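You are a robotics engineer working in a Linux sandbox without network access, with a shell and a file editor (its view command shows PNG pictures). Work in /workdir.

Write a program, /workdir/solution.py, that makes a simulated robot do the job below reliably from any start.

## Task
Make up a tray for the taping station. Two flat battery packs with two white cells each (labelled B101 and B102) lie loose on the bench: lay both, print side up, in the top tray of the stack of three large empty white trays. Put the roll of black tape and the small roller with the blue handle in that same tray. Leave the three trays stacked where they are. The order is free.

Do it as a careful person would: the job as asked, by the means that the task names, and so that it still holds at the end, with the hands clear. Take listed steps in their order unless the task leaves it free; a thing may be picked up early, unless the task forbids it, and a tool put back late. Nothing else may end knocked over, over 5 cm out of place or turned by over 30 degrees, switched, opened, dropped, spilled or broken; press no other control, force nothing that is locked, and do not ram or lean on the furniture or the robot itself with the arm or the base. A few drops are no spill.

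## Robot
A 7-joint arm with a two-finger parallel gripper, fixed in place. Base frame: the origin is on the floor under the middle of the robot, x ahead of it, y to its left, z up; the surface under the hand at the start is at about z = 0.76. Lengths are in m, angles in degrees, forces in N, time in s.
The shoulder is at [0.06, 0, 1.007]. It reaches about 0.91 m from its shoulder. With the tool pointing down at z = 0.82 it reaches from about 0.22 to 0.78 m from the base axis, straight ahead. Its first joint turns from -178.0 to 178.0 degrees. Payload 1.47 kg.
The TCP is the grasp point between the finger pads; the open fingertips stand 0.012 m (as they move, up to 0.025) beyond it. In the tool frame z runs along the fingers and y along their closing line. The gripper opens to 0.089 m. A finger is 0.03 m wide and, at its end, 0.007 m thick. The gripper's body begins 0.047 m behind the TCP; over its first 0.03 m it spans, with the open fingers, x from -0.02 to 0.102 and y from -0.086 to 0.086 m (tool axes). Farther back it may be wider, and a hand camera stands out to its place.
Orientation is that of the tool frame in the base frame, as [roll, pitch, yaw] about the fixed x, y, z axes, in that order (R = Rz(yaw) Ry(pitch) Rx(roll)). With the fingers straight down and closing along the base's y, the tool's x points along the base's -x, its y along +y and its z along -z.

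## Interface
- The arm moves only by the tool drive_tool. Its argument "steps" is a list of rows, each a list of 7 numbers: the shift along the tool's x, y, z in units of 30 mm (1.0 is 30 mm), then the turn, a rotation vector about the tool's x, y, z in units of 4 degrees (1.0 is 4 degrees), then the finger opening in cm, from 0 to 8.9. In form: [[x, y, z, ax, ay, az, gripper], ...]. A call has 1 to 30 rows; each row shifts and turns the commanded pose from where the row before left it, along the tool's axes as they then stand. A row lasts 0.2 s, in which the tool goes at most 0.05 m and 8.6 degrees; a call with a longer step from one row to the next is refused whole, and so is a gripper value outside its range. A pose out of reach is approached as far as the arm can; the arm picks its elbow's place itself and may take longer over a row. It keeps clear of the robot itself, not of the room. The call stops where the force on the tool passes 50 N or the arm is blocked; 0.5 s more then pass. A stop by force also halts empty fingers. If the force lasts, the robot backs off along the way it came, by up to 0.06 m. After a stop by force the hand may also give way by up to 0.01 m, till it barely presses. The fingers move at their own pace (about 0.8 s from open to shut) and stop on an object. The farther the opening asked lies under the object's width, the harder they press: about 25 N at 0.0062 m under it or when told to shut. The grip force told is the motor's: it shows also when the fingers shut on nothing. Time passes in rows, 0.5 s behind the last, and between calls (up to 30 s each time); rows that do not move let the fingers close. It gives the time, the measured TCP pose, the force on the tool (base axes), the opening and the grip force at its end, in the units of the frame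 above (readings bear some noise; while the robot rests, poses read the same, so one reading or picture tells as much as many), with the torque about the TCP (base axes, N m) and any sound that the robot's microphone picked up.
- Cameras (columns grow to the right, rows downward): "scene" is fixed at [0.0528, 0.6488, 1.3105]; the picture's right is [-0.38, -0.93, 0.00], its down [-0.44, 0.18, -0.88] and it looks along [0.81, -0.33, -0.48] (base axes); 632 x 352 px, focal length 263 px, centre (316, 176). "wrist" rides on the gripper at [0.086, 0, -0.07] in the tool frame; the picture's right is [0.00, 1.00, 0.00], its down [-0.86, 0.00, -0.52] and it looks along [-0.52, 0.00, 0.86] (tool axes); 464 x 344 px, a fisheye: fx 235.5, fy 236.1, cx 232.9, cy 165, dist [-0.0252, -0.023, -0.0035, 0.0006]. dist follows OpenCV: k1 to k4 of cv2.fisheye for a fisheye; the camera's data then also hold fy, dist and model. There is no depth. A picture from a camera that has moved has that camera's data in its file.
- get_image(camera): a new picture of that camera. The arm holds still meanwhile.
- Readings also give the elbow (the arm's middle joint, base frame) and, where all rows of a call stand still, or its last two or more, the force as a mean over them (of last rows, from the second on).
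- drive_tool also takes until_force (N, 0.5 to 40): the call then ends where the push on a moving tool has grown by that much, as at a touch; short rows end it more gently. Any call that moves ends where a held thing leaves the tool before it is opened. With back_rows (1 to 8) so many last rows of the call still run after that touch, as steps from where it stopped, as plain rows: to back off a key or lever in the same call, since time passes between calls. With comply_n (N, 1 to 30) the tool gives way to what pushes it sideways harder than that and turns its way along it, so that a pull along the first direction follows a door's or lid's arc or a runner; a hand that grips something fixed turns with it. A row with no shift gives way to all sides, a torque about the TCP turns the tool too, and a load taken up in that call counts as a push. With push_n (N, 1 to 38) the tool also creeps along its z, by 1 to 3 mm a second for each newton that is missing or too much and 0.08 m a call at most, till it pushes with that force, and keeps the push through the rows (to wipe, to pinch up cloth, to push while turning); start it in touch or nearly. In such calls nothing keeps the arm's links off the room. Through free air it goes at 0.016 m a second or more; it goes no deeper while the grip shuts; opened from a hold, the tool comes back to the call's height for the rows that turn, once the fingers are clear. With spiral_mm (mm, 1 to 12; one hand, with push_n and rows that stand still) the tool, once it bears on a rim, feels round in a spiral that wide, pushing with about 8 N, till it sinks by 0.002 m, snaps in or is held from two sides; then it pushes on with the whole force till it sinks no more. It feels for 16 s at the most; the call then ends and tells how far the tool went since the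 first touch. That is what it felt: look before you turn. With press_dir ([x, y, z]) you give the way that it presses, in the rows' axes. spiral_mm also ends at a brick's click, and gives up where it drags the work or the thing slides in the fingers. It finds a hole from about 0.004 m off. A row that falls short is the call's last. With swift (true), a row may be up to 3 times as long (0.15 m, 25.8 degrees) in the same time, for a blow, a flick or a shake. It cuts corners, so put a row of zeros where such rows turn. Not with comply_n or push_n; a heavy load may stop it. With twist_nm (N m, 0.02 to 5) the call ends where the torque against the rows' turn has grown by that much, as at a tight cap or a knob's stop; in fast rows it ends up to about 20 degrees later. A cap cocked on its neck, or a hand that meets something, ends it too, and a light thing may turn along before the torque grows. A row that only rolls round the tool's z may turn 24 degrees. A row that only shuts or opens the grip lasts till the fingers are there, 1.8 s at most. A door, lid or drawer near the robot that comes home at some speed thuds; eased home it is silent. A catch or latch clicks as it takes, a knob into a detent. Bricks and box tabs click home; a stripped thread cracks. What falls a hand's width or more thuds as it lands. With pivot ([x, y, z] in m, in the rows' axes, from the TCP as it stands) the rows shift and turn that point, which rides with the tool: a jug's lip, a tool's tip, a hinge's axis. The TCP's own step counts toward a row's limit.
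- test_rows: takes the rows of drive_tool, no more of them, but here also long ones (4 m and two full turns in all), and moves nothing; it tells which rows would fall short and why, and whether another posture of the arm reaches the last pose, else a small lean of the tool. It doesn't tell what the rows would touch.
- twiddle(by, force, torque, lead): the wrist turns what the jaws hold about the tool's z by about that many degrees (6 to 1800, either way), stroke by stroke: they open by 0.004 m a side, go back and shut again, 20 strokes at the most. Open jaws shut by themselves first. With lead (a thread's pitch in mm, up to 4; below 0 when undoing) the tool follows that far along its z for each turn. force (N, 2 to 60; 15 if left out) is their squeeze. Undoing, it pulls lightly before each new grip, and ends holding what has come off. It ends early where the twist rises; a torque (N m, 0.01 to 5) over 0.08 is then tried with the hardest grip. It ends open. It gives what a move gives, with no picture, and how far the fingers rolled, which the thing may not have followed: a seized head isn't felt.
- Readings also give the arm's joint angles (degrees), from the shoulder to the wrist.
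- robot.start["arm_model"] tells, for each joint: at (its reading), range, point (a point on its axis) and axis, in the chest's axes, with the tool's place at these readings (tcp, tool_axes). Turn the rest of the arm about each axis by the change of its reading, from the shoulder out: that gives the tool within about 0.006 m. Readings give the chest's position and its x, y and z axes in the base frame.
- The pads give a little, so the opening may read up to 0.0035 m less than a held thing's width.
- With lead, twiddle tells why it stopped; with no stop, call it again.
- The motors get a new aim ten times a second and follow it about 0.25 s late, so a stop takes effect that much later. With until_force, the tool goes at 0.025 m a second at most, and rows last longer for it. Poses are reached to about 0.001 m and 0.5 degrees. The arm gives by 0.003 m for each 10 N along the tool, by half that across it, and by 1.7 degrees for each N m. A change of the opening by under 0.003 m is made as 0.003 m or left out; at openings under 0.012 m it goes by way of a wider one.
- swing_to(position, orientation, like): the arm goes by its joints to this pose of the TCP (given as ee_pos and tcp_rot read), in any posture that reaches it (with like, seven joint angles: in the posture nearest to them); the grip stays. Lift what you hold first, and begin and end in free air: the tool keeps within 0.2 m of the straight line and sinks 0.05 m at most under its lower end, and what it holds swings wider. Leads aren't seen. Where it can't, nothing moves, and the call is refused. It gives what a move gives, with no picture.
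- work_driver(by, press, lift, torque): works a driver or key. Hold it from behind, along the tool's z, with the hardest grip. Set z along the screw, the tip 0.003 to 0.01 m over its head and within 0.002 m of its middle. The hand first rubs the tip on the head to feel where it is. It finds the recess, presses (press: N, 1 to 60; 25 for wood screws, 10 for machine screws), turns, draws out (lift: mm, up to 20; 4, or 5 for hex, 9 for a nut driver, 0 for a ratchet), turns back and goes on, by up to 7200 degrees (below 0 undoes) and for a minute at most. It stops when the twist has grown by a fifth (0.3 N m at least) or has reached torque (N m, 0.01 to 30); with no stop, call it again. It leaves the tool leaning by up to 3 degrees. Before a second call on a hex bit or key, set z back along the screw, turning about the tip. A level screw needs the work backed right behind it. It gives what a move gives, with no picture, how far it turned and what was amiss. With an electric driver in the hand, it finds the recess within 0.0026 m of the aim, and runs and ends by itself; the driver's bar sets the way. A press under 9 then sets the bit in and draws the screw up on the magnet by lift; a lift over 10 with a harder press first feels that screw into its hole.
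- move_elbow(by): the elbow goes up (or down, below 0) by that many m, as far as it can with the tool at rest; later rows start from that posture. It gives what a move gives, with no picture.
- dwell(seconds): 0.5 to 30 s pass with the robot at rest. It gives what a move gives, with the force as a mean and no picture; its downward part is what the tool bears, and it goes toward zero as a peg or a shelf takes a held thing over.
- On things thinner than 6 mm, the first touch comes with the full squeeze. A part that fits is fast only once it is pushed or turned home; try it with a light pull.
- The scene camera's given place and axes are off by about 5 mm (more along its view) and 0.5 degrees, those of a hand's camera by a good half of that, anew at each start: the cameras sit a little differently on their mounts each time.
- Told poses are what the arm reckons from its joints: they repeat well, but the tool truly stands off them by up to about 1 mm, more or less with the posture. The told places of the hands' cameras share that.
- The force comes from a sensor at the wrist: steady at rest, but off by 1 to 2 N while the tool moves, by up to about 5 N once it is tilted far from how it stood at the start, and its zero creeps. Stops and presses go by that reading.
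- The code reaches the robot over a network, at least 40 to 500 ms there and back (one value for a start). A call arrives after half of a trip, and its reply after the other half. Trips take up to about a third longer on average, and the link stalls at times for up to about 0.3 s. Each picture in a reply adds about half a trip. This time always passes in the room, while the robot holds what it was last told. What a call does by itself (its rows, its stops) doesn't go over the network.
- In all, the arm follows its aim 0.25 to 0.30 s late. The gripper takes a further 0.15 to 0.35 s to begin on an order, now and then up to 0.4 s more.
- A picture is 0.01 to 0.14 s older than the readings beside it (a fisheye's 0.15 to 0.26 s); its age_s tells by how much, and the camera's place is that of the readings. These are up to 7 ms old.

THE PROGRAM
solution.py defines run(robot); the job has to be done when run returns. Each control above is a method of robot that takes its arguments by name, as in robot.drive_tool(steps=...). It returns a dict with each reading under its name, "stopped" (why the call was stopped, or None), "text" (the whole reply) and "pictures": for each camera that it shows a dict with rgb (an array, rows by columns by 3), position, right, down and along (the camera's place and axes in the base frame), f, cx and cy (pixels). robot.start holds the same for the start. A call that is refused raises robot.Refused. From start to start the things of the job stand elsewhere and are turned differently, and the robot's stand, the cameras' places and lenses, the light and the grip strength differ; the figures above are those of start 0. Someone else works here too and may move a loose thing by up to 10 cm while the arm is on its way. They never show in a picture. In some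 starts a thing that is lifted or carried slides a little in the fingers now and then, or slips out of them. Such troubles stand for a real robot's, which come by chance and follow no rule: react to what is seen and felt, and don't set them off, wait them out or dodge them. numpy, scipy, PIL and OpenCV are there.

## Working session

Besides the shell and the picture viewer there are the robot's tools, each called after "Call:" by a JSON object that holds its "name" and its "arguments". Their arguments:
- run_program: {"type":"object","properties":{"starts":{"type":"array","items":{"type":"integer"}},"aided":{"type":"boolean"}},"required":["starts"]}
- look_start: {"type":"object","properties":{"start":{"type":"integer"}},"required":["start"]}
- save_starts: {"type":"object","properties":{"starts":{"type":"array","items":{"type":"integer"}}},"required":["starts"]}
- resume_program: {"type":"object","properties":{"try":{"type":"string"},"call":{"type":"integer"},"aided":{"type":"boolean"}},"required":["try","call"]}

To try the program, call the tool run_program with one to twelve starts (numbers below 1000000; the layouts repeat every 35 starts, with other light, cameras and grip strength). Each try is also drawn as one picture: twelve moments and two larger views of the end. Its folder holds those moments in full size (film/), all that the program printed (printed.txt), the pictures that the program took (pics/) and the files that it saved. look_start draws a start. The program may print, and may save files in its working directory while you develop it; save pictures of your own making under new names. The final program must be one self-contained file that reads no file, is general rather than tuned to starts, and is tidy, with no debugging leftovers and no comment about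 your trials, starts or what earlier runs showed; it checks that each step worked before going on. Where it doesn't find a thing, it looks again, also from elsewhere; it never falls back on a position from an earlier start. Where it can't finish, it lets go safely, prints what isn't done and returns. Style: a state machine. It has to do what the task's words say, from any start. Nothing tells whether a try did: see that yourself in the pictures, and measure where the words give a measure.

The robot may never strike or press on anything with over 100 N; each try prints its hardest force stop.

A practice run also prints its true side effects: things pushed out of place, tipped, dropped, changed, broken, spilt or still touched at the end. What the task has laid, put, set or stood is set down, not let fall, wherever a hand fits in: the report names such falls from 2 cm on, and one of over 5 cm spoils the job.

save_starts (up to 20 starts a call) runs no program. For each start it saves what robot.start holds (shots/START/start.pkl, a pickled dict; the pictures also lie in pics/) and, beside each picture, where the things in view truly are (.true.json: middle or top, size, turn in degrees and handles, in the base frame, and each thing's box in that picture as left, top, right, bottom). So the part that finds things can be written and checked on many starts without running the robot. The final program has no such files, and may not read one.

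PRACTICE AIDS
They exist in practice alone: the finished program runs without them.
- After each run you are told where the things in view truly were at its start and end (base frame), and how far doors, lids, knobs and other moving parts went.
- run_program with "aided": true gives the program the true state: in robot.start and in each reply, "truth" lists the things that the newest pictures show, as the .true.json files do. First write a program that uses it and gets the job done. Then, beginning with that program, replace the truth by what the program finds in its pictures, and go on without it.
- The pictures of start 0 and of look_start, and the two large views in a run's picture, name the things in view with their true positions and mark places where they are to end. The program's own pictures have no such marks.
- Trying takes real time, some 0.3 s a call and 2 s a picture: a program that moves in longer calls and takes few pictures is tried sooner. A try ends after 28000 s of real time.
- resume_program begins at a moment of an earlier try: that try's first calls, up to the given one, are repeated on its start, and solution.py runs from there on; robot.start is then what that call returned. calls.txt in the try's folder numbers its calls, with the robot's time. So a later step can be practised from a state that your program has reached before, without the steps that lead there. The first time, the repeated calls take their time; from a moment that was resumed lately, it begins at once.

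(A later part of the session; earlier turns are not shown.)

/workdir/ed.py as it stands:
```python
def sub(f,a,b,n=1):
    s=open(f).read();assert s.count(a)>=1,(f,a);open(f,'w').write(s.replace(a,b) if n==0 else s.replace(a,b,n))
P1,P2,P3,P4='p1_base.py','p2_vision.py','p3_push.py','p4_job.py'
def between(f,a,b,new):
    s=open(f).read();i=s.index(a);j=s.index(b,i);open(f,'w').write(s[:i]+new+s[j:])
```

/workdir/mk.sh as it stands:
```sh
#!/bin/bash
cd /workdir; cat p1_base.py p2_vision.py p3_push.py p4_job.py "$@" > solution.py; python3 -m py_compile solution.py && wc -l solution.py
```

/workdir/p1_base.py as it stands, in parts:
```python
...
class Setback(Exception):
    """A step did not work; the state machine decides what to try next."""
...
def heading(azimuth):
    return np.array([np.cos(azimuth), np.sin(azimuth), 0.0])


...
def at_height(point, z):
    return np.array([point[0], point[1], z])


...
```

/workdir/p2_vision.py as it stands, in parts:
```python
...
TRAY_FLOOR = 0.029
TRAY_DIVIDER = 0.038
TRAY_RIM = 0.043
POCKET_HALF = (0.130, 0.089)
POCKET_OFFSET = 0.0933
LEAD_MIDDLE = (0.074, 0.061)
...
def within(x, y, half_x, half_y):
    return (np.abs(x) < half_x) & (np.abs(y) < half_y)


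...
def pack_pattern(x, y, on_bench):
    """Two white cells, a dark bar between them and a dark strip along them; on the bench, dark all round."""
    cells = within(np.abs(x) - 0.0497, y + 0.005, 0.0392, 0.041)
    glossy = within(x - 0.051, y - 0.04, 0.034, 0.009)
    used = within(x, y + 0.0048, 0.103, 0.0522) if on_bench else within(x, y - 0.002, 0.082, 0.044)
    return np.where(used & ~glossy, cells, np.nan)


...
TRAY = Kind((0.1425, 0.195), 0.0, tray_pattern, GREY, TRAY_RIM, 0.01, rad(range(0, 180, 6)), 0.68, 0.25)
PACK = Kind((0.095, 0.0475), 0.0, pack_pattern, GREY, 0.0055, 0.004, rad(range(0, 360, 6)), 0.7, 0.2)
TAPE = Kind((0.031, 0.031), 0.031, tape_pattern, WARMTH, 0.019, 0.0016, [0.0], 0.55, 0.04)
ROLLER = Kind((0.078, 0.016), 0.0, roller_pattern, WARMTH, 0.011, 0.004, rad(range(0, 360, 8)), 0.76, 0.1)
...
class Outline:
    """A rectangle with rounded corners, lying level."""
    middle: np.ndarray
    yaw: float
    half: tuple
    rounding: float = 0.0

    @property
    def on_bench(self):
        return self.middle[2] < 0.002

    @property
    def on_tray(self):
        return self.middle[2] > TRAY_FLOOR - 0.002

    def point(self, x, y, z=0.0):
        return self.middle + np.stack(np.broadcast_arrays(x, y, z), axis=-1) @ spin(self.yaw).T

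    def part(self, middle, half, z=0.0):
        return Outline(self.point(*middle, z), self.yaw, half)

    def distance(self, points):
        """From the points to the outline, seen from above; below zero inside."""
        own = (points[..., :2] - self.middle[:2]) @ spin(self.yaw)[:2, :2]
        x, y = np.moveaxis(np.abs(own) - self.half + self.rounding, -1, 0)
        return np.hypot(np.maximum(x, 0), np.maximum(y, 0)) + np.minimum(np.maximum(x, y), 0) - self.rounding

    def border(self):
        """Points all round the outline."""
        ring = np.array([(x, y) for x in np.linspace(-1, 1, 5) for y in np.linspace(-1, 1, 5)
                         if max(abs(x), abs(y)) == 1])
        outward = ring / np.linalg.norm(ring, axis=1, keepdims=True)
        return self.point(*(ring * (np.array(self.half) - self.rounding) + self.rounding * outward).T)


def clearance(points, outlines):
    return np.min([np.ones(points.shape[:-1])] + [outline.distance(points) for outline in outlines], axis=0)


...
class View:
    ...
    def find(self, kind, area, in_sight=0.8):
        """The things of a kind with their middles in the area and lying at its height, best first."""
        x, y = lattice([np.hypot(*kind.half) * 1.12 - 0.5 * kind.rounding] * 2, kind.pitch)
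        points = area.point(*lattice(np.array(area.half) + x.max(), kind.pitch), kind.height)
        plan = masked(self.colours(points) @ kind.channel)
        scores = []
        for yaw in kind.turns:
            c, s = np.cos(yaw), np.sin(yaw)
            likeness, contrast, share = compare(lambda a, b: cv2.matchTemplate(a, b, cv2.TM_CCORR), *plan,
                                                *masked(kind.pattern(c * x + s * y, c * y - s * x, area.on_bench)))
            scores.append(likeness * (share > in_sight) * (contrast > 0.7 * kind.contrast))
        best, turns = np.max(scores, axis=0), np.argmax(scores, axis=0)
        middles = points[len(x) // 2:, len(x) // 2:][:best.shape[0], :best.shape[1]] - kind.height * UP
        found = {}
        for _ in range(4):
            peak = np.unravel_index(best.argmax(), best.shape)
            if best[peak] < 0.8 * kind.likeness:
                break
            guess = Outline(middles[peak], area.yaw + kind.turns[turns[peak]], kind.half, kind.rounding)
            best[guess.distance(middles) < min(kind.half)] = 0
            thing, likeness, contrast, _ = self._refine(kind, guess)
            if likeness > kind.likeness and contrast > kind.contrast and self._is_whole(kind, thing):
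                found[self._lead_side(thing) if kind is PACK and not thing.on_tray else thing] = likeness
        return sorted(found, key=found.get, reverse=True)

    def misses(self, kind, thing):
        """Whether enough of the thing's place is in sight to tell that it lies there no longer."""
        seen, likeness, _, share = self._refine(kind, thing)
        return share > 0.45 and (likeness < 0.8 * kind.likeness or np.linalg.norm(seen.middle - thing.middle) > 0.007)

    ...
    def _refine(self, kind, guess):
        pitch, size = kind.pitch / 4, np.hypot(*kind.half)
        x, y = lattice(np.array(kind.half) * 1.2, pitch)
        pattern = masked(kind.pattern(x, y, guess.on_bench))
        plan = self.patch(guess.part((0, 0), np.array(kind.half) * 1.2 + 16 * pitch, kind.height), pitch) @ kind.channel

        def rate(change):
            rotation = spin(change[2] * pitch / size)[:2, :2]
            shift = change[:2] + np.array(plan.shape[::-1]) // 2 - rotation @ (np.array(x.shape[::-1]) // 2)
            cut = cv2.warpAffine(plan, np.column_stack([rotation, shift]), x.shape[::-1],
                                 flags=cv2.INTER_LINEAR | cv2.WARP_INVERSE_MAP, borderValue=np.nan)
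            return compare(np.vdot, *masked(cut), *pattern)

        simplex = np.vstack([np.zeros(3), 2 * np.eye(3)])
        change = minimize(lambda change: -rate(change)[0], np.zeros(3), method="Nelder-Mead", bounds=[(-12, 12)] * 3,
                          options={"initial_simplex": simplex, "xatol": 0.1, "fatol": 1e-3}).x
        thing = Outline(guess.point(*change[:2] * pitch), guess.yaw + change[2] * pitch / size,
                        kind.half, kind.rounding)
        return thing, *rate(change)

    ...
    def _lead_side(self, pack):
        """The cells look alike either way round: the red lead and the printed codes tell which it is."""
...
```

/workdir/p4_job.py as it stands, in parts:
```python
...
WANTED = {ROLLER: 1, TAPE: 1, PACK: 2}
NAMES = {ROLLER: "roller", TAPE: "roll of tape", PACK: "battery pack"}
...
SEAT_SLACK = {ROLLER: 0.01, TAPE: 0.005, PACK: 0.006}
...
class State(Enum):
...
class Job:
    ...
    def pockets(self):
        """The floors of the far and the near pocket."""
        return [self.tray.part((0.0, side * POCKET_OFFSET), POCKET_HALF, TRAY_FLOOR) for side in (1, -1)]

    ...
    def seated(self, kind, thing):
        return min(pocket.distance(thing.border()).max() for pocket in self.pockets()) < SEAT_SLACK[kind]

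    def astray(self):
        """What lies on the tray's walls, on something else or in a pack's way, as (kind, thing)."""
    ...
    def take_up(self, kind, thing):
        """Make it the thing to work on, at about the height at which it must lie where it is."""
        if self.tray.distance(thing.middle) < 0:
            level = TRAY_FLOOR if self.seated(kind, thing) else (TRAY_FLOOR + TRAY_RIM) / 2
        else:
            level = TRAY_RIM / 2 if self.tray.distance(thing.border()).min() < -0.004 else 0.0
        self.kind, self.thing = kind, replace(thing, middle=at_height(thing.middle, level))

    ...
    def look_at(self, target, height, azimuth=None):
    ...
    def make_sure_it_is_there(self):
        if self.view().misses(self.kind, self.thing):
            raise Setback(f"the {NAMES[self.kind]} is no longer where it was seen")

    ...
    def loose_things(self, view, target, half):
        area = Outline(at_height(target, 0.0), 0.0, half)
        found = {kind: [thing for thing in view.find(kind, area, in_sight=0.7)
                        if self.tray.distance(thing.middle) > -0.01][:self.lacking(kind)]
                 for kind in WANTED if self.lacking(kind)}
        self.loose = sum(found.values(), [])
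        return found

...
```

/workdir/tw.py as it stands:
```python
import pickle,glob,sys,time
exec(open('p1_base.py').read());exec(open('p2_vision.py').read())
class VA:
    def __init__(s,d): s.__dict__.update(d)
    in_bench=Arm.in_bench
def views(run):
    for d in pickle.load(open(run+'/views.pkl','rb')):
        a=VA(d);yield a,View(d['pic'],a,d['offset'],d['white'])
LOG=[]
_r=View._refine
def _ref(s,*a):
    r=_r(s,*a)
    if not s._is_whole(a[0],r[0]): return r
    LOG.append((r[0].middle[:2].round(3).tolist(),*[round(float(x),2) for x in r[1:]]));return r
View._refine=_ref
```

```bash
cd /workdir && head -c 29000 p4_job.py
```

```text
# ---------------------------------------------------------------- the job

WANTED = {ROLLER: 1, TAPE: 1, PACK: 2}
NAMES = {ROLLER: "roller", TAPE: "roll of tape", PACK: "battery pack"}
GRIP_WIDTH = {ROLLER: 0.017, TAPE: 0.062, PACK: 0.0055}
SEAT_SLACK = {ROLLER: 0.01, TAPE: 0.005, PACK: 0.006}
HOVER = 0.07
CARRY_LOW = 0.025
CARRY_HIGH = 0.07
CARRY_LINE = 0.17
FOLDED = 0.46
BERTH = (-0.023, 0.035)
TRAY_REACH = 0.85
SURVEY_AZIMUTHS = (0.2, 0.9, -0.5, 0.55, -0.15, 1.4, -1.2)
SEARCH_PLACES = [(0.4, 0.13), (-0.36, 0.13), (0.0, 0.05), (0.62, 0.1), (-0.5, 0.08), (0.3, 0.33), (-0.3, 0.33)]
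MOST_SETBACKS = 12
MOST_STEPS = 400


class State(Enum):
    FIND_TRAY = auto()
    MEASURE_BENCH = auto()
    TAKE_STOCK = auto()
    SEARCH = auto()
    LOOK_CLOSE = auto()
    PICK_UP = auto()
    SET_DOWN = auto()
    PUSH = auto()
    NUDGE = auto()
    TAKE_AT_EDGE = auto()
    LAY_DOWN = auto()
    RECOVER = auto()
    PARK = auto()
    DONE = auto()


class Job:
    """The state machine: each state is the method of its name, which returns the next state."""

    def __init__(self, robot):
        self.robot, self.arm = robot, Arm(robot)
        self.camera_offset, self.white = np.zeros(3), None
        self.tray, self.edge, self.lanes = None, 0.0, None
        self.stowed = {kind: [] for kind in WANTED}
        self.loose, self.clutter, self.failed_grips = [], [], []
        self.survey, self.search_places = cycle(SURVEY_AZIMUTHS), list(SEARCH_PLACES)
        self.kind = self.thing = self.route = self.refuge = self.overreach = None
        self.setbacks = Counter()

    def run(self):
        state = State.FIND_TRAY
        for _ in range(MOST_STEPS):
            try:
                state = getattr(self, state.name.lower())()
            except Setback as setback:
                print(f"{state.name}: {setback}")
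                self.setbacks[self.kind] += 1
                state = State.DONE if state is State.PARK else State.RECOVER
            if state is State.DONE:
                break
        faults = [f"a {NAMES[kind]} is not in the tray" for kind in WANTED for _ in range(self.lacking(kind))]
        faults += [f"the {NAMES[kind]} does not lie flat in the tray" for kind, _ in self.astray()]
        print(f"Not done: {'; '.join(faults)}." if faults else "The tray is made up.")

    # ---- what is known

    def lacking(self, kind):
        return max(WANTED[kind] - len(self.stowed[kind]), 0)

    def worth_trying(self, kind):
        return self.setbacks[kind] < MOST_SETBACKS * WANTED.get(kind, 1)

    def chores(self):
        return [kind for kind in WANTED if self.lacking(kind) and self.worth_trying(kind)]

    def pockets(self):
        """The floors of the far and the near pocket."""
        return [self.tray.part((0.0, side * POCKET_OFFSET), POCKET_HALF, TRAY_FLOOR) for side in (1, -1)]

    def berths(self):
        """The places kept for the packs that are still to come."""
        return [pocket.part(BERTH, PACK.half) for pocket in self.pockets()
                if all(pocket.distance(pack.middle) > 0 for pack in self.stowed[PACK])]

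    def kept_free(self):
        """The berths, and before each the room for the lead and the fingers."""
        return [part for berth in self.berths() for part in (berth, berth.part((-0.03, -0.07), (0.06, 0.04)))]

    def in_tray(self):
        return sum(self.stowed.values(), [])

    def seated(self, kind, thing):
        return min(pocket.distance(thing.border()).max() for pocket in self.pockets()) < SEAT_SLACK[kind]

    def astray(self):
        """What lies on the tray's walls, on something else or in a pack's way, as (kind, thing)."""
        def in_the_way(thing):
            others = [other for other in self.in_tray() if other is not thing]
            return clearance(thing.border(), others + self.kept_free()).min() < -0.006

        return [(kind, thing) for kind in sorted(WANTED, key=lambda kind: kind is not self.kind)
                for thing in self.stowed[kind]
                if not self.seated(kind, thing) or kind is not PACK and in_the_way(thing)]

    def take_up(self, kind, thing):
        """Make it the thing to work on, at about the height at which it must lie where it is."""
        if self.tray.distance(thing.middle) < 0:
            level = TRAY_FLOOR if self.seated(kind, thing) else (TRAY_FLOOR + TRAY_RIM) / 2
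        else:
            level = TRAY_RIM / 2 if self.tray.distance(thing.border()).min() < -0.004 else 0.0
        self.kind, self.thing = kind, replace(thing, middle=at_height(thing.middle, level))

    def ground(self, points):
        """The greatest height of the bench, the tray and the packs in it under the points."""
        inside = self.tray.part((0.0, 0.0), np.add(POCKET_HALF, (0.0, POCKET_OFFSET)))
        return np.select([clearance(points, self.stowed[PACK]) < 0, clearance(points, self.pockets()) < -0.002,
                          inside.distance(points) < -0.002, self.tray.distance(points) < 0],
                         [TRAY_FLOOR + PACK.height, TRAY_FLOOR, TRAY_DIVIDER, TRAY_RIM], 0.0).max()

    def obstacles(self):
        others = [other for other in self.loose + self.in_tray() + self.clutter
                  if np.linalg.norm((other.middle - self.thing.middle)[:2]) > 0.03]
        return others if self.thing.middle[2] > 0 else [self.tray, *others]

    def back_of_bench(self):
        """The station's equipment stands behind the tray's middle; the work is done before it."""
        return Outline((self.tray.middle[1] + 1.0) * AWAY, 0.0, (2.0, 1.0))

    # ---- looking and getting about

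    def view(self):
        picture = self.robot.get_image(camera="wrist")["pictures"]["wrist"]
        white = np.percentile(picture["rgb"], 97) if self.white is None else self.white
        return View(picture, self.arm, self.camera_offset, white)

    def travel(self, pose, then=()):
        """Swing the empty hand to the pose, over the things and well out from the shoulder."""
        arm, via = self.arm, []
        for point in np.linspace(arm.place, pose[0], 5)[[1, 3]]:
            radius = max(np.linalg.norm((point - arm.shoulder)[:2]), 0.42)
            via.append(at_height(arm.shoulder + radius * heading(arm.bearing(point)), max(point[2], 0.15)))
        arm.swing(arm.posture_for(pose, then), via)

    def look_at(self, target, height, azimuth=None):
        azimuth = self.arm.bearing(target) if azimuth is None else azimuth
        for tilt in np.arange(0.0, 1.0, 0.15):
            axes = from_above(azimuth, 0.35 + tilt)
            place = at_height(target, height) - height * np.tan(tilt) * heading(azimuth) - axes @ CAMERA_MOUNT
            if self.arm.spare_reach(place, axes) > 2 * SPARE_REACH:
                self.travel((place, axes))
                self.arm.set_grip(FULLY_OPEN)
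                return self.view()
        raise Setback("the place is too far to look at")

    def sight_tray(self, target, azimuth):
        view = self.look_at(target - 0.02 * heading(azimuth), 0.4, azimuth)
        for tray in view.find(TRAY, Outline(target, azimuth, (0.11, 0.11)), in_sight=0.6):
            self.tray = Outline(tray.middle, azimuth - np.pi / 2 + wrap(tray.yaw - azimuth + np.pi / 2, np.pi), TRAY.half)
            return view
        raise Setback("the tray is not in sight")

    def make_sure_it_is_there(self):
        if self.view().misses(self.kind, self.thing):
            raise Setback(f"the {NAMES[self.kind]} is no longer where it was seen")

    def touch_down(self, expected, force=2.5):
        """Lower the hand till it touches; gives how far above the expected height of the TCP that was."""
        arm = self.arm
        for height, step in [(expected + 0.007, 0.005), (expected - 0.012, 0.0015)]:
            if arm.place[2] > height and arm.glide([(at_height(arm.place, height), arm.axes)], step, touch=force):
                return arm.place[2] - expected
        raise Setback("nothing was felt under the hand")

    # ---- states: getting to know the place

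    def find_tray(self):
        arm = self.arm
        azimuth = next(self.survey) - azimuth_of(arm.frame[:, 0])
        self.travel((at_height(arm.shoulder, 0.38) + 0.4 * heading(azimuth), from_above(azimuth, 0.7)))
        view = self.view()
        for tray in view.find(TRAY, Outline(at_height(view.place, 0.0), 0.0, (0.6, 0.6)), in_sight=0.6):
            inside = view.patch(tray.part((0.0, 0.0), (0.11, 0.16), TRAY_FLOOR), 0.004) @ GREY
            empty = np.nanpercentile(inside, 2) > 0.6 * np.nanmedian(inside)
            if empty and np.linalg.norm((tray.middle - arm.shoulder)[:2]) < TRAY_REACH:
                bearing = arm.bearing(tray.middle)
                arm.move_frame(tray.middle, bearing + wrap(tray.yaw + np.pi / 2 - bearing, np.pi) - np.pi / 2)
                return State.MEASURE_BENCH
        raise Setback("no stack of empty trays is in sight from here")

    def measure_bench(self):
        """Calibrate the camera over the white tray, then tie the frame to the bench's front edge."""
        arm = self.arm
        view = self.look_at(0.02 * AWAY, 0.22, np.pi / 2)
        floor = view.patch(Outline(TRAY_FLOOR * UP + 0.1 * AWAY, 0.0, (0.1, 0.05)), 0.004)
        self.white = np.nanmedian(floor, axis=(0, 1)) * view.white
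        for _ in range(4):
            self.camera_offset += View(view.lens, arm, self.camera_offset, self.white).camera_offset(arm)
        if np.linalg.norm(self.camera_offset) > 0.015:
            self.camera_offset = np.zeros(3)
        view = self.sight_tray(np.zeros(3), np.pi / 2)
        tray, self.tray = self.tray, None
        edge = view.front_edge(-0.39, -0.21)
        if edge is None:
            raise Setback("the bench's edge is not in sight")
        angle = np.arctan(edge[1])
        depth = (tray.middle - edge(0.0) * AWAY) @ heading(angle + np.pi / 2)
        arm.move_frame(tray.middle - depth * heading(angle + np.pi / 2), angle)
        self.tray = Outline(depth * AWAY, tray.yaw - angle, TRAY.half)
        self.lanes = open_lanes(arm)
        return State.SEARCH

    def take_stock(self):
        view = self.sight_tray(self.tray.middle, self.tray.yaw + np.pi / 2)
        floor = self.tray.part((0.0, 0.0), TRAY.half, TRAY_FLOOR)
        for kind, count in WANTED.items():
            self.stowed[kind] = [thing for thing in view.find(kind, floor) if floor.distance(thing.middle) < 0][:count]
        for kind, thing in self.astray():
            if self.worth_trying(kind):
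                self.setbacks[kind] += 1
                self.stowed[kind].remove(thing)
                self.take_up(kind, thing)
                return State.LOOK_CLOSE
        return State.SEARCH if self.chores() else State.PARK

    def loose_things(self, view, target, half):
        area = Outline(at_height(target, 0.0), 0.0, half)
        found = {kind: [thing for thing in view.find(kind, area, in_sight=0.7)
                        if self.tray.distance(thing.middle) > -0.01][:self.lacking(kind)]
                 for kind in WANTED if self.lacking(kind)}
        self.loose = sum(found.values(), [])
        return found

    def search(self):
        """Look the bench over, part by part; the small things go first, as they hinder the pushing."""
        self.kind = None
        for place in list(self.search_places):
            view = self.look_at(at_height(place, 0.0), 0.42)
            found = self.loose_things(view, place, (0.3, 0.2))
            self.clutter, self.edge = view.clutter([self.tray, *self.loose]), 0.0
            for kind in self.chores():
                if found[kind]:
                    self.take_up(kind, found[kind][0])
                    self.search_places.sort(key=lambda other: other != place)
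                    return State.LOOK_CLOSE
        self.setbacks.update({kind: MOST_SETBACKS * WANTED[kind] // 2 for kind in self.chores()})
        return State.TAKE_STOCK

    def look_close(self):
        target = self.thing.middle
        view = self.look_at(target, 0.24 + target[2])
        found = view.find(self.kind, Outline(target, 0.0, (0.11, 0.11)), in_sight=0.7)
        found = [thing for thing in found if clearance(thing.middle, self.stowed[self.kind]) > 0]
        if not found:
            raise Setback(f"the {NAMES[self.kind]} is not in sight")
        self.take_up(self.kind, found[0])
        if np.linalg.norm(self.thing.middle - target) > 0.05:
            return State.LOOK_CLOSE
        self.loose_things(view, target, (0.22, 0.18))
        edge = view.front_edge(-0.02, 0.02)
        if edge is not None and view.place[1] > -0.02 and abs(edge[1]) < 0.015:
            self.edge = edge(self.thing.middle[0])
        if self.kind is PACK:
            return State.NUDGE if self.thing.middle[2] > 0 else State.PUSH
        return State.PICK_UP

    # ---- states: the tape and the roller

    def free_spots(self, behind, end_for_end):
        """Grip points in the tray, each with the hand's azimuth, those with the most room first."""
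        kind, options = self.kind, []
        taken = self.in_tray() + [pack.part(LEAD_MIDDLE, LEAD_HALF) for pack in self.stowed[PACK]]
        for slant in rad([0, 20, -20]) if kind is TAPE else rad([0, 90, -90]):
            azimuth = self.tray.yaw + np.pi / 2 + slant
            body = Outline(behind * heading(azimuth), azimuth + end_for_end, kind.half, kind.rounding).border()
            fingers = finger_marks(np.zeros(3), azimuth, GRIP_WIDTH[kind])
            for pocket, packs_pass in zip(self.pockets(), (False, bool(self.berths()))):
                points = pocket.point(*lattice(pocket.half, 0.002)).reshape(-1, 1, 3)
                both = points + np.vstack([body, fingers])
                room = np.minimum(np.minimum(-pocket.distance(both), clearance(both, taken)).min(axis=1),
                                  clearance(points + body, self.kept_free()).min(axis=1) - 0.003)
                merit = np.minimum(room, 0.009) - 0.02 * np.linalg.norm(points[:, 0] - self.arm.shoulder, axis=1)
                options.append((0.006 * abs(slant) + 0.008 * packs_pass - merit.max(),
                                points[merit.argmax(), 0], azimuth))
        return [option[1:] for option in sorted(options, key=lambda option: option[0])]

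    def grips(self):
        """Ways to take the thing as (point, azimuth, opening), the best first."""
        thing, options = self.thing, []
        bearing = self.arm.bearing(thing.middle)
        if self.kind is TAPE:
            ways = [(0.0, bearing, skew, FULLY_OPEN) for skew in rad(range(-90, 91, 10))]
        else:
            ways = [(along, thing.yaw + half_turn, skew, 0.034 + 0.05 * abs(skew))
                    for along in (-0.008, -0.03, -0.052) for half_turn in (0.0, np.pi)
                    for skew in rad(range(-50, 51, 10))]
        for along, azimuth, skew, opening in ways:
            azimuth = bearing + wrap(azimuth + skew - bearing)
            sweep = Outline(thing.point(along, 0.0), azimuth, (FINGER_HALF_WIDTH, opening / 2 + FINGER_THICKNESS))
            point = at_height(sweep.middle, self.ground(sweep.point(*lattice(sweep.half, 0.003))))
            marks = finger_marks(point, azimuth, opening)
            cost = (abs(skew) + 6 * abs(along) + 0.2 * abs(azimuth - bearing) + 0.5 * max(-np.sin(azimuth), 0)
                    + 100 * max(0.006 - clearance(marks, self.obstacles()).min(), 0)
                    + 5 * max(-self.back_of_bench().distance(marks).min(), 0) * (point[2] == 0)
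                    + 60 * max(point[2] - thing.middle[2], 0)
                    + 0.4 * sum(abs(wrap(azimuth - tried)) < 0.25 for tried in self.failed_grips))
            options.append((cost, point, azimuth, opening))
        options.sort(key=lambda option: option[0])
        return [option[1:] for option in options if option[0] < options[0][0] + 1.5]

    def route_to(self, spot, point, azimuths, lean, overhang):
        """The poses from the point, in over the near pocket, to the spot; low while clear of the tray."""
        entry = np.array([np.clip(point[0], -0.09, 0.09), CARRY_LINE, 0.0])
        corners = [point, spot] if self.thing.on_tray else [point, entry, spot]
        route = []
        for under, azimuth in zip(along_line(corners, 13), np.linspace(*azimuths, 13)):
            height = np.interp(self.tray.distance(under) - overhang, [0.04, 0.1], [CARRY_HIGH, CARRY_LOW])
            route.append(astride(at_height(under, height), azimuth, lean, GRIP_WIDTH[self.kind]))
        return [*route, astride(spot, azimuths[1], lean, GRIP_WIDTH[self.kind])]

    def plan_carry(self):
        """The opening, the gripping pose and the route to the tray; the hand keeps its lean all the way."""
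        arm, thing, width = self.arm, self.thing, GRIP_WIDTH[self.kind]
        for leans, (point, azimuth, opening) in product((LEANS, UTMOST_LEANS), self.grips()):
            leans = [lean for lean in leans if arm.spare_reach(*astride(point, azimuth, lean, width)) > SPARE_REACH]
            if not leans:
                continue
            forward = np.cos(azimuth - thing.yaw) > 0
            behind = np.linalg.norm((thing.middle - point)[:2]) * (1 if forward else -1)
            for (spot, final), lean in product(self.free_spots(behind, 0.0 if forward else np.pi)[:4], leans):
                pose = astride(point, azimuth, lean, width)
                route = self.route_to(spot, point, (azimuth, final), lean, thing.half[0] + abs(behind))
                if all(SPARE_REACH < arm.spare_reach(*step) < FOLDED for step in route) and any(
                        arm.follow(joints, route) is not None for _, joints in arm.postures(*pose)):
                    return opening, pose, route
        raise Setback(f"the {NAMES[self.kind]} is out of reach")

    def grip(self):
        arm, width = self.arm, GRIP_WIDTH[self.kind]
        arm.set_grip(0.0)
        if not max(width - 0.007, 0.0015) < arm.opening < width + 0.005:
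            raise Setback(f"the fingers did not get the {NAMES[self.kind]}")
        arm.least_hold = arm.opening / 2

    def pick_up(self):
        opening, pose, self.route = self.plan_carry()
        self.failed_grips.append(azimuth_of(pose[1][:, 0]))
        self.travel(raised(pose, HOVER), [pose, *self.route])
        self.make_sure_it_is_there()
        self.arm.set_grip(opening)
        if self.arm.glide([pose], 0.005, touch=4.0) and self.arm.place[2] > pose[0][2] + 0.003:
            raise Setback("the fingers came down on something")
        self.refuge = pose
        self.grip()
        self.failed_grips.clear()
        return State.SET_DOWN

    def set_down(self):
        self.arm.glide(self.route[:-1], 0.035, rad(8))
        self.release(self.route[-1])
        return State.TAKE_STOCK

    def release(self, pose):
        arm = self.arm
        self.touch_down(pose[0][2])
        arm.least_hold = self.refuge = None
        arm.set_grip(min(arm.opening + 0.008, FULLY_OPEN))
        arm.shift(0.025 * UP, step=0.006)
        arm.shift((HOVER - 0.025) * UP)

    # ---- states: the packs

    def planner(self):
        return PushPlanner(self.arm, [self.back_of_bench(), *self.obstacles()], self.lanes)

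    def hover_before(self, opening, poses):
        self.travel(raised(poses[0], HOVER), poses)
        self.arm.set_grip(opening)
        self.make_sure_it_is_there()

    def stroke(self, poses):
        """Push along the poses, back off and rise; a stroke that meets resistance is cut short."""
        arm = self.arm
        self.setbacks[PACK] += arm.glide(poses, 0.005, rad(3), touch=14.0)
        back = 0.004 * unit(poses[-2][0] - poses[-1][0])
        arm.glide([(arm.place + back + rise * UP, arm.axes) for rise in (0.001, HOVER)])

    def push(self):
        planner = self.planner()
        if planner.can_take(self.thing, self.edge):
            return State.TAKE_AT_EDGE
        opening, poses, expected = planner.next_stroke(self.thing, self.edge)
        self.hover_before(opening, poses)
        level = self.touch_down(poses[0][0][2])
        if level > 0.004:
            raise Setback("the fingers came down on something")
        self.stroke([raised(pose, level + 0.001) for pose in poses])
        self.thing = expected
        return State.LOOK_CLOSE

    def nudge(self):
        """A pack on the tray's walls is pushed into a pocket or, if it is mostly outside, back on the bench."""
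        pack = self.thing
        if pack.on_tray:
            trespass = min(self.pockets(), key=lambda pocket: pocket.distance(pack.middle)).distance
        else:
            def trespass(points):
                return -self.tray.distance(points)
        poses = self.planner().nudge(pack, trespass)
        tips = np.array([place + tip_length(0.0) * axes[:, 2] for place, axes in poses])
        swept = tips[:, None] + Outline(np.zeros(3), 0.0, (0.02, 0.02), 0.02).border()
        poses = [raised(pose, max(self.ground(swept), TRAY_DIVIDER) + 0.002) for pose in poses]
        self.hover_before(0.0, poses)
        if self.arm.glide(poses[:1], 0.005, touch=3.0):
            raise Setback("the fingers came down on something")
        self.stroke(poses)
        return State.TAKE_STOCK

    def holding(self, far_edge, azimuth, dip):
        """The pose that has the middle of the held pack's far edge at that point."""
        axes = from_side(azimuth, dip, np.sign(self.arm.axes[2, 1]))
        return far_edge - self.overreach * axes[:, 2] + PACK.height / 2 * np.cos(dip) * UP, axes

    def take_at_edge(self):
        arm, pack = self.arm, self.thing
        azimuth = wrap(pack.yaw - np.pi / 2)
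        inward = heading(azimuth)
        place, axes = edge_pose(arm, pack.middle - inward * (pack.middle[1] - self.edge) / inward[1], azimuth)
        before, beyond = (place - RUN_UP * inward, axes), (place + 0.006 * inward, axes)
        try:
            arm.set_grip(EDGE_OPENING)
            self.travel(raised(before, LEVEL_HOVER), [before, beyond])
            if not arm.can_glide([before, beyond]):
                raise Setback("the level hand has no room at this part of the edge")
        except Setback:
            self.lanes &= np.abs(LANES - pack.middle[0]) > 0.035
            raise
        arm.glide([raised(before, 0.09)])
        self.make_sure_it_is_there()
        arm.glide([before])
        if arm.glide([(place - 0.008 * inward, axes)], 0.005, touch=3.0):
            raise Setback("the fingers met the pack's side")
        arm.glide([beyond], 0.0015, touch=2.5)
        arm.glide([(at_height(arm.place - 0.002 * inward, place[2]), axes)])
        self.grip()
        self.overreach = (pack.middle - arm.place) @ inward + PACK.half[1]
        self.refuge = self.holding(np.array([pack.middle[0], CARRY_LINE, 0.0]), np.pi / 2, rad(45))
        arm.glide([raised((arm.place, axes), 0.012), raised(self.refuge, CARRY_LOW)], 0.02, rad(6))
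        return State.LAY_DOWN

    def lay_down(self):
        arm, berth = self.arm, self.berths()[0]
        azimuth = berth.yaw + np.pi / 2
        far_edge = berth.point(0.0, PACK.half[1])
        for dip in rad([45, 52, 59, 66]):
            pose = self.holding(far_edge - 0.015 * heading(azimuth), azimuth, dip)
            drawn_back = (pose[0] - 0.06 * heading(azimuth) - 0.04 * UP, pose[1])
            if arm.spare_reach(*drawn_back) < FOLDED:
                break
        above = raised(pose, 0.045)
        gate = above[0] + (TRAY.half[0] + PACK.half[0] + 0.06) * np.sign(arm.place[0]) * RIGHT
        if abs(gate[0]) > abs(arm.place[0]):
            gate[0] = arm.place[0]
        gate[1] = arm.place[1]
        arm.glide([(gate, arm.axes)])
        entry = next((point for point in np.linspace([above[0][0], *gate[1:]], above[0], 12)
                      if arm.spare_reach(point, arm.axes) < FOLDED - 0.02), above[0])
        arm.swing(arm.posture_for(above, [pose, drawn_back], nearness=0.5), [entry], stiffness=(6, 6, 6), tolerance=0.008)
        self.let_down(pose, 0.015)
        return State.TAKE_STOCK

    def let_down(self, pose, advance):
        """Stand the pack on its far edge, lower its near edge on the lower finger and draw that out."""
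        arm, axes = self.arm, pose[1]
        forward, dip = unit(at_height(axes[:, 2], 0.0)), np.arcsin(-axes[2, 2])
        early = self.touch_down(pose[0][2], force=1.5)
        ahead = arm.place + np.clip(advance - early / np.tan(dip), 0.0, 1.5 * advance) * forward
        arm.glide([(arm.place + 0.002 * UP, axes), (ahead + 0.002 * UP, axes), (ahead, axes)], 0.005)
        arm.least_hold = self.refuge = None
        opening = 0.012 + OVERHANG * np.tan(dip - rad(12))
        arm.set_grip(opening)
        floor = pose[0][2] - self.overreach * np.sin(dip) - PACK.height / 2 * np.cos(dip)
        far_edge = at_height(ahead + (ahead[2] - floor) / np.tan(dip) * forward, floor)
        lower_tip = axes @ [0.0, -np.sign(axes[2, 1]) * opening / 2, tip_length(opening)]
        arm.glide([(far_edge - back * forward + height * UP - lower_tip, axes)
                   for back, height in [(0.068, 0.03), (0.086, 0.01), (0.11, 0.008)]], 0.004)
        arm.shift(HOVER * UP - 0.015 * forward)

    # ---- states: trouble and the end

    def recover(self):
        """Put back what is held, get the hand clear and look again."""
        arm = self.arm
        if self.setbacks[self.kind] > 3 * MOST_SETBACKS or not self.worth_trying(None):
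            return State.PARK
        if arm.least_hold is not None:
            arm.glide([(at_height(self.refuge[0], arm.place[2]), self.refuge[1])])
            if self.kind is PACK:
                self.let_down(self.refuge, 0.0)
            else:
                self.release(self.refuge)
        elif arm.grip == 0.0:
            arm.set_grip(min(arm.opening + 0.012, FULLY_OPEN))
        if arm.axes[2, 2] > -0.1 and arm.place[2] < 0.01:
            arm.shift(-0.05 * arm.axes[:, 2])
        clear = LEVEL_HOVER + 0.06 * arm.axes[2, 2]
        if arm.place[2] < clear:
            arm.shift((clear - arm.place[2]) * UP)
        return State.FIND_TRAY if self.tray is None else State.TAKE_STOCK

    def park(self):
        if self.arm.place[2] < 0.2:
            self.arm.shift(0.1 * UP)
        return State.DONE


def run(robot):
    Job(robot).run()
```

```bash
cd /workdir && tail -c +29001 p4_job.py; cat dbg.py; cat slip.py; cat ed.py; cat t7.py
```

```text
# ---- DEV ONLY
import pickle as _pk
_LOG=open('log.txt','w');_PICS=[];_T={'t':0,'n':0,'truth':None}
def _log(*a):
    print(f"[{_T['n']} {_T['t']:.0f}s]",*[np.round(x,4).tolist() if isinstance(x,(np.ndarray,float)) else _o(x) if isinstance(x,Outline) else x for x in a],file=_LOG,flush=True)
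def _o(o): return f"({o.middle[0]*1000:.0f},{o.middle[1]*1000:.0f},{np.degrees(wrap(o.yaw)):.0f}d)"
class _R:
    def __init__(s,r): s._r=r;s.start=r.start;s.Refused=r.Refused
    def __getattr__(s,n):
        f=getattr(s._r,n)
        def g(**k):
            try: d=f(**k)
            except s.Refused as e: _log('   REFUSED',n,np.round(k.get('like',0)),str(e)[:60]);raise
            _T['n']+=1;_T['t']=d.get('time_s',_T['t'])
            if n=='get_image': _T['truth']=d.get('truth')
            if d.get('stopped') and ('as much as' not in d['stopped'] or k.get('until_force',0)>5): _log('   stop',n,d['stopped'][:70],d.get('ee_pos'),d.get('ft_force'),d.get('opening'))
            if 'sound' in d.get('text','').lower() or 'thud' in d.get('text',''): _log('   SOUND',[l for l in d['text'].split('\n') if 'ound' in l or 'thud' in l])
            return d
        return g
def _inhand(s,tag):
    if not _T['truth']: return
    T=s.robot.get_image(camera='wrist')['truth'];n={PACK:'plain battery pack',TAPE:'insulating tape',ROLLER:'tape roller'}[s.kind]
    for t in T:
        p,R=s.arm.in_bench(np.array(t['centre']),spin(rad(t['yaw']))) if t['name']==n else (np.ones(3)*9,0)
        if np.linalg.norm(p-s.arm.place)<0.12: _log('  inhand',tag,((p-s.arm.place)@s.arm.axes*1000).round(),'at',(p*1000).round(),round(np.degrees(azimuth_of(R[:,0]))),'tilt',t['tilt'],np.degrees(s.arm.joints).round())
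_ps=PushPlanner._poses
def _poses(s,place,facing,contact,length):
    _log('  stroke',int(contact),int(length));return _ps(s,place,facing,contact,length)
PushPlanner._poses=_poses
def _wrap(name):
    f=getattr(Job,name)
    def g(s,*a,**k):
        if name in _ST and name not in('look_close','push'): _log(name.upper())
        if name in('let_down','release','lay_down'): _inhand(s,name)
        try: r=f(s,*a,**k)
        except Setback as e:
            if name in _ST: _log('  SETBACK',str(e),np.degrees(s.arm.joints).round(),s.arm.place)
            raise
        if name=='view':
            _PICS.append(dict(n=_T['n'],pic=r.lens,origin=s.arm.origin,frame=s.arm.frame,place=s.arm.place,axes=s.arm.axes,opening=s.arm.opening,offset=s.camera_offset.copy(),white=r.white,truth=_T['truth'],tray=s.tray and (s.tray.middle,s.tray.yaw),thing=s.thing and (s.thing.middle,s.thing.yaw)))
        if name in('look_close','take_stock'):
            _log('  seen',*([s.thing] if name=='look_close' else [s.tray,*[f"{NAMES[k]}{_o(o)}" for k in s.stowed for o in s.stowed[k]]]))
            if _T['truth']:
                L=[]
                for t in _T['truth']:
                    if t['name'] in('plain battery pack','insulating tape','tape roller','large tray'):
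                        p,R=s.arm.in_bench(np.array(t['centre']),spin(rad(t['yaw'])))
                        if np.linalg.norm((p-(s.thing.middle if name=='look_close' else s.tray.middle))[:2])<(0.04 if name=='look_close' else 0.33): L.append(f"{t['name'].split()[-1]}({p[0]*1000:.0f},{p[1]*1000:.0f},{np.degrees(azimuth_of(R[:,0])):.0f}d z{p[2]*1000:.0f} t{t['tilt']})")
                _log('  true',*L)
        if name=='push' and r is State.LOOK_CLOSE: _log('  want',s.thing,'lean',round(np.degrees(np.arccos(min(1,-s.arm.axes[2,2])))),'open',s.arm.grip)
        if name=='touch_down': _log('  early',r)
        if name=='grip': _log('  opening',s.arm.opening,s.arm.place,np.degrees(s.arm.joints).round())
        if name=='search': _log('  loose',*s.loose,'clutter',*[_o(c)+str(np.round(c.half,2)) for c in s.clutter])
        if name=='measure_bench': _log('  tray',s.tray,s.arm.origin,s.camera_offset,s.white)
        return r
    setattr(Job,name,g)
_ST=[x.name.lower() for x in State if x is not State.DONE]
for _n in _ST+['view','touch_down','grip']: _wrap(_n)
def run(robot):
    try: Job(_R(robot)).run()
    finally: _pk.dump(_PICS,open('views.pkl','wb'))

# ---- DEV ONLY: let go at a random place near the tray, to practise the recovery
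import hashlib as _h
_RNG=None;_N=Counter()
def _drop(s):
    a=s.arm;a.least_hold=None;_log('  FORCED at',a.place,NAMES[s.kind]);a.set_grip(0.089)
    s.robot.dwell(seconds=1.0);raise Dropped('forced')
_sd=Job.set_down
def _set_down(s):
    _N[s.kind]+=1
    if _N[s.kind]>_DROPS[s.kind]: return _sd(s)
    R=s.route[:-1];P=[]
    for (p,A),(q,B) in zip(R,R[1:]):
        for f in np.linspace(0,1,5,endpoint=False): P.append((p+f*(q-p),A@turn(f*turn_vector(A.T@B))))
    d=[s.tray.distance(p+0.022*A[:,2]) for p,A in P]
    C=[i for i in range(len(P)) if (-0.04<d[i]<0.04 if _RNG.random()<0.9 else d[i]<0)] or [len(P)//2]
    k=_RNG.choice(C);s.arm.glide(R[:k//5+1]+[P[k]],0.035,rad(8));_drop(s)
Job.set_down=_set_down
_ld=Job.lay_down
def _lay_down(s):
    key=len(s.stowed[PACK]);_N[key]+=1
    if _N[key]>_DROPS[PACK]: return _ld(s)
    a=s.arm;th=a.model.thin_out
    def thin(path,tol):
        k=_RNG.integers(2,len(path)-2);return th(path[:k+1],tol)
    a.model.thin_out=thin;s.let_down=lambda *x:_drop(s)
    try: return _ld(s)
    finally: del a.model.thin_out;del s.let_down
Job.lay_down=_lay_down
_DROPS={ROLLER:2,TAPE:2,PACK:1}
_run=run
def run(robot):
    global _RNG
    _RNG=np.random.default_rng(int(_h.md5(robot.start['pictures']['wrist']['rgb'].tobytes()).hexdigest()[:8],16));_run(robot)
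def sub(f,a,b,n=1):
    s=open(f).read();assert s.count(a)>=1,(f,a);open(f,'w').write(s.replace(a,b) if n==0 else s.replace(a,b,n))
P1,P2,P3,P4='p1_base.py','p2_vision.py','p3_push.py','p4_job.py'
def between(f,a,b,new):
    s=open(f).read();i=s.index(a);j=s.index(b,i);open(f,'w').write(s[:i]+new+s[j:])
from tw import *
from multiprocessing import Pool
cv2.setNumThreads(1)
N={'P':(PACK,'plain battery pack'),'T':(TAPE,'insulating tape'),'R':(ROLLER,'tape roller'),'Y':(TRAY,'large tray')}
def f(run):
    out=[]
    for a,v in views(run):
        if a.tray is None or a.opening<0.085 or v.place[2]<0.22 or not a.truth: continue
        tray=Outline(*a.tray,TRAY.half);stock=abs(v.place[0])<0.08 and v.place[2]>0.38
        for k,(K,n) in N.items():
            if k=='Y' and not stock: continue
            T=[a.in_bench(np.array(t['centre']),np.eye(3))[0] for t in a.truth if t['name']==n];LOG.clear()
            area=Outline(tray.middle,np.pi/2,(.11,.11)) if k=='Y' else tray.part((0,0),np.add(TRAY.half,(0.07,0)),TRAY_FLOOR) if stock else Outline(np.array([v.place[0],0.13,0]),0,(0.3,0.2))
            v.find(K,area,0.6 if stock else 0.7)
            for p,l,c,sh in LOG:
                d=min([np.linalg.norm(t[:2]-p) for t in T]+[1])
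                if not stock and tray.distance(np.array(p))<0: continue
                out.append((k,'stock' if stock else 'high' if v.place[2]>0.3 else 'close',d<0.022,l,c,sh,run[5:],a.n,p,float(round(d,3))))
    return out
R=sum(Pool(8).map(f,[r for g in sys.argv[1:] for r in glob.glob(g)]),[])
for k in N:
    for w in('stock','high','close'):
        T=sorted([r[3:] for r in R if r[:3]==(k,w,True)]);F=sorted([r[3:] for r in R if r[:3]==(k,w,False) and r[4]>N[k][0].contrast])
        if T: print(k,w,len(T),'minc',min(t[1] for t in T),'true low',[t[0] for t in T[:6]],T[0][3:5],'\n     false high',[t[0] for t in F[-6:]],F[-2:])
```

```bash
cd /workdir && grep -n -A14 "def pack_pattern" p2.bak; cat tw.py; ls runs | tail -20; cat last.py
```

```text
28:def pack_pattern(x, y, on_white):
29-    """Two white cells in a dark frame; the glossy strip by the lead is left out."""
30-    return np.select([within(x - 0.051, y - 0.04, 0.034, 0.009),
31-                      within(np.abs(x) - 0.0497, y + 0.005, 0.0392, 0.041),
32-                      within(x, y, 0.0935, 0.0475),
33-                      within(x, y, 0.103, 0.057) & (on_white | (y < 0.0475))],
34-                     [np.nan, 1.0, 0.0, 0.9 * on_white], np.nan)
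35-
36-
37-def tape_pattern(x, y, _):
38-    """The tan core."""
39-    radius = np.hypot(x, y)
40-    return np.select([np.abs(radius - 0.0187) < 0.0024, radius < 0.03], [1.0, 0.0], np.nan)
41-
42-
import pickle,glob,sys,time
exec(open('p1_base.py').read());exec(open('p2_vision.py').read())
class VA:
    def __init__(s,d): s.__dict__.update(d)
    in_bench=Arm.in_bench
def views(run):
    for d in pickle.load(open(run+'/views.pkl','rb')):
        a=VA(d);yield a,View(d['pic'],a,d['offset'],d['white'])
LOG=[]
_r=View._refine
def _ref(s,*a):
    r=_r(s,*a)
    if not s._is_whole(a[0],r[0]): return r
    LOG.append((r[0].middle[:2].round(3).tolist(),*[round(float(x),2) for x in r[1:]]));return r
View._refine=_ref
016_start6
017_start4
018_start33
019_start18
020_start18
020_start29
021_start1
021_start11
021_start18
021_start2
021_start29
021_start3
021_start33
021_start9
022_start0
022_start1
022_start19
022_start25
022_start29
022_start8
from tw import *
ims=[]
for run in [r for g in sys.argv[1:] for r in sorted(glob.glob(g),key=lambda r:int(r.split('start')[1]))]:
    D=[d for d in pickle.load(open(run+'/views.pkl','rb')) if d['tray'] is not None and abs(d['place'][0])<0.05 and d['place'][2]>0.28]
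    d=D[-1];v=View(d['pic'],VA(d),d['offset'],d['white'])
    m=np.nan_to_num(v.patch(Outline(np.array([0,0.24,0.03]),0,(0.33,0.25)),0.002))[::-1,:,::-1]
    m=np.ascontiguousarray(np.clip(m*225,0,255).astype('u1'));cv2.putText(m,run[5:],(2,12),0,0.45,(0,255,255));ims.append(m)
while len(ims)%3: ims.append(ims[0]*0)
cv2.imwrite('v/a.png',np.vstack([np.hstack(ims[i:i+3]) for i in range(0,len(ims),3)]))
```

```bash
cd /workdir && ./mk.sh dbg.py && python3 last.py 'runs/022*'
```

```text
1474 solution.py
```

View /workdir/v/a.png

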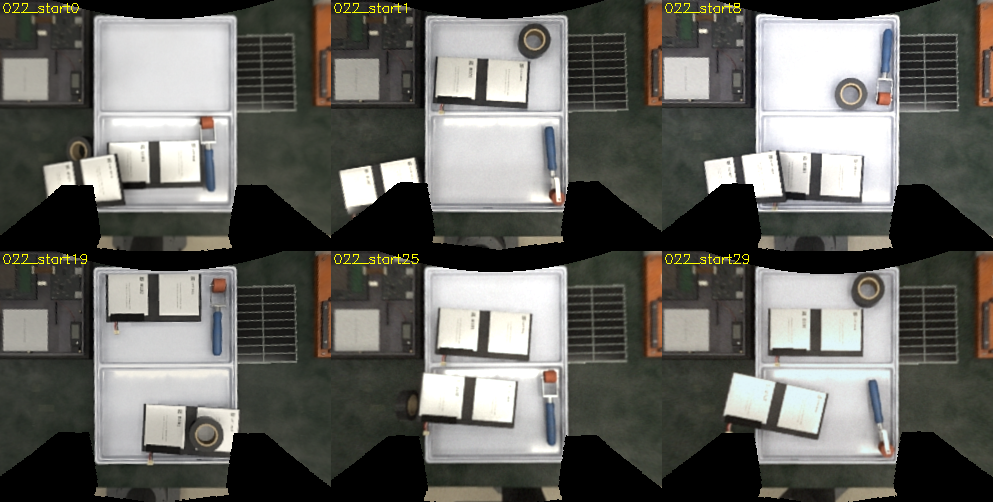

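```bash
cd /workdir && cat > e9.py <<'EOF'
from ed import *
between(P2,'def pack_pattern','def tape_pattern','''def pack_pattern(x, y, backdrop):
    """Two white cells in a dark frame against the backdrop; where that is unknown, the inner part alone."""
    cells = within(np.abs(x) - 0.0497, y + 0.005, 0.0392, 0.041)
    glossy = within(x - 0.051, y - 0.04, 0.034, 0.009)
    if backdrop is None:
        return np.where(within(x, y - 0.002, 0.082, 0.044) & ~glossy, cells, np.nan)
    around = within(x, y, 0.103, 0.057) & ((backdrop > 0) | (y < 0.0475))
    return np.select([glossy, cells, within(x, y, 0.0935, 0.0475), around], [np.nan, 1.0, 0.0, backdrop], np.nan)


''')
sub(P2,'''    @property
    def on_tray(self):
        return self.middle[2] > TRAY_FLOOR - 0.002
''','''    @property
    def on_tray(self):
        return self.middle[2] > TRAY_FLOOR - 0.002

    @property
    def backdrop(self):
        """How bright it is all round: on the bench, on the tray's floor; None on the tray's walls."""
        return 0.0 if self.on_bench else 0.9 if abs(self.middle[2] - TRAY_FLOOR) < 0.002 else None
''')
sub(P2,'area.on_bench','area.backdrop');sub(P2,'guess.on_bench','guess.backdrop')
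sub(P2,'''            thing, likeness, contrast, _ = self._refine(kind, guess)
''','''            thing, likeness, contrast, share = self._refine(kind, guess)
''')
sub(P2,'''                found[self._lead_side(thing) if kind is PACK and not thing.on_tray else thing] = likeness
''','''                found[self._lead_side(thing) if kind is PACK and not thing.on_tray else thing] = likeness + 0.3 * share
''')
sub(P2,'TRAY_RIM = 0.043\n','TRAY_RIM = 0.043\nON_WALLS = (TRAY_FLOOR + TRAY_RIM) / 2\n')
sub(P4,'(TRAY_FLOOR + TRAY_RIM) / 2','ON_WALLS')
between(P4,'    def make_sure_it_is_there','    def touch_down','''    def make_sure_it_is_there(self):
        """A last look before the hand goes down; after one doubt, the fresh close look is trusted."""
        self.doubted = not self.doubted and self.view().misses(self.kind, self.thing)
        if self.doubted:
            raise Setback(f"the {NAMES[self.kind]} is no longer where it was seen")

''')
sub(P4,'self.setbacks = Counter()','self.setbacks, self.doubted = Counter(), False')
sub(P4,'self.look_at(target - 0.02 * heading(azimuth), 0.4, azimuth)','self.look_at(target - 0.045 * heading(azimuth), 0.45, azimuth)')
between(P4,'        floor = self.tray.part((0.0, 0.0), TRAY.half, TRAY_FLOOR)','        for kind, thing in self.astray():\n            if self.worth','''        floor = self.tray.part((0.0, 0.0), TRAY.half, TRAY_FLOOR)
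        walls = self.tray.part((0.0, -0.02), np.add(TRAY.half, (0.08, 0.02)), ON_WALLS)
        for kind, count in WANTED.items():
            found = [thing for thing in view.find(kind, floor) if self.seated(kind, thing)]
            for thing in view.find(kind, walls, in_sight=0.6):
                if self.tray.distance(thing.border()).min() < -0.004 and clearance(thing.middle, found) > 0:
                    found.append(thing)
            self.stowed[kind] = found[:count]
''')
between(P4,'    def look_close','        self.loose_things(view, target, (0.22','''    def look_close(self):
        target = self.thing.middle
        view = self.look_at(target, 0.24 + target[2])
        self.locate(view, target)
        if self.thing.middle[2] != target[2]:
            self.locate(view, self.thing.middle)
        if np.linalg.norm(self.thing.middle - target) > 0.05:
            return State.LOOK_CLOSE
''')
sub(P4,'    def look_close','''    def locate(self, view, target):
        """Find the thing near the target; it may lie higher than was thought."""
        for level in (target[2], target[2] + 0.01):
            for thing in view.find(self.kind, Outline(at_height(target, level), 0.0, (0.11, 0.11)), in_sight=0.7):
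                if clearance(thing.middle, self.stowed[self.kind]) > 0:
                    return self.take_up(self.kind, thing)
        raise Setback(f"the {NAMES[self.kind]} is not in sight")

    def look_close''')
sub(P4,'''        return min(pocket.distance(thing.border()).max() for pocket in self.pockets()) < SEAT_SLACK[kind]
''','''        foot = replace(thing, half=(0.075, 0.006)) if kind is ROLLER else thing
        return min(pocket.distance(foot.border()).max() for pocket in self.pockets()) < SEAT_SLACK
''')
sub(P4,'SEAT_SLACK = {ROLLER: 0.01, TAPE: 0.005, PACK: 0.006}','SEAT_SLACK = 0.006')
sub(P4,'return others if self.thing.middle[2] > 0 else [self.tray, *others]','return [self.tray, *others] if self.thing.on_bench else others')
sub(P4,'return State.NUDGE if self.thing.middle[2] > 0 else State.PUSH','return State.PUSH if self.thing.on_bench else State.NUDGE')
EOF
python3 e9.py && ./mk.sh dbg.py
```

```text
1496 solution.py
```

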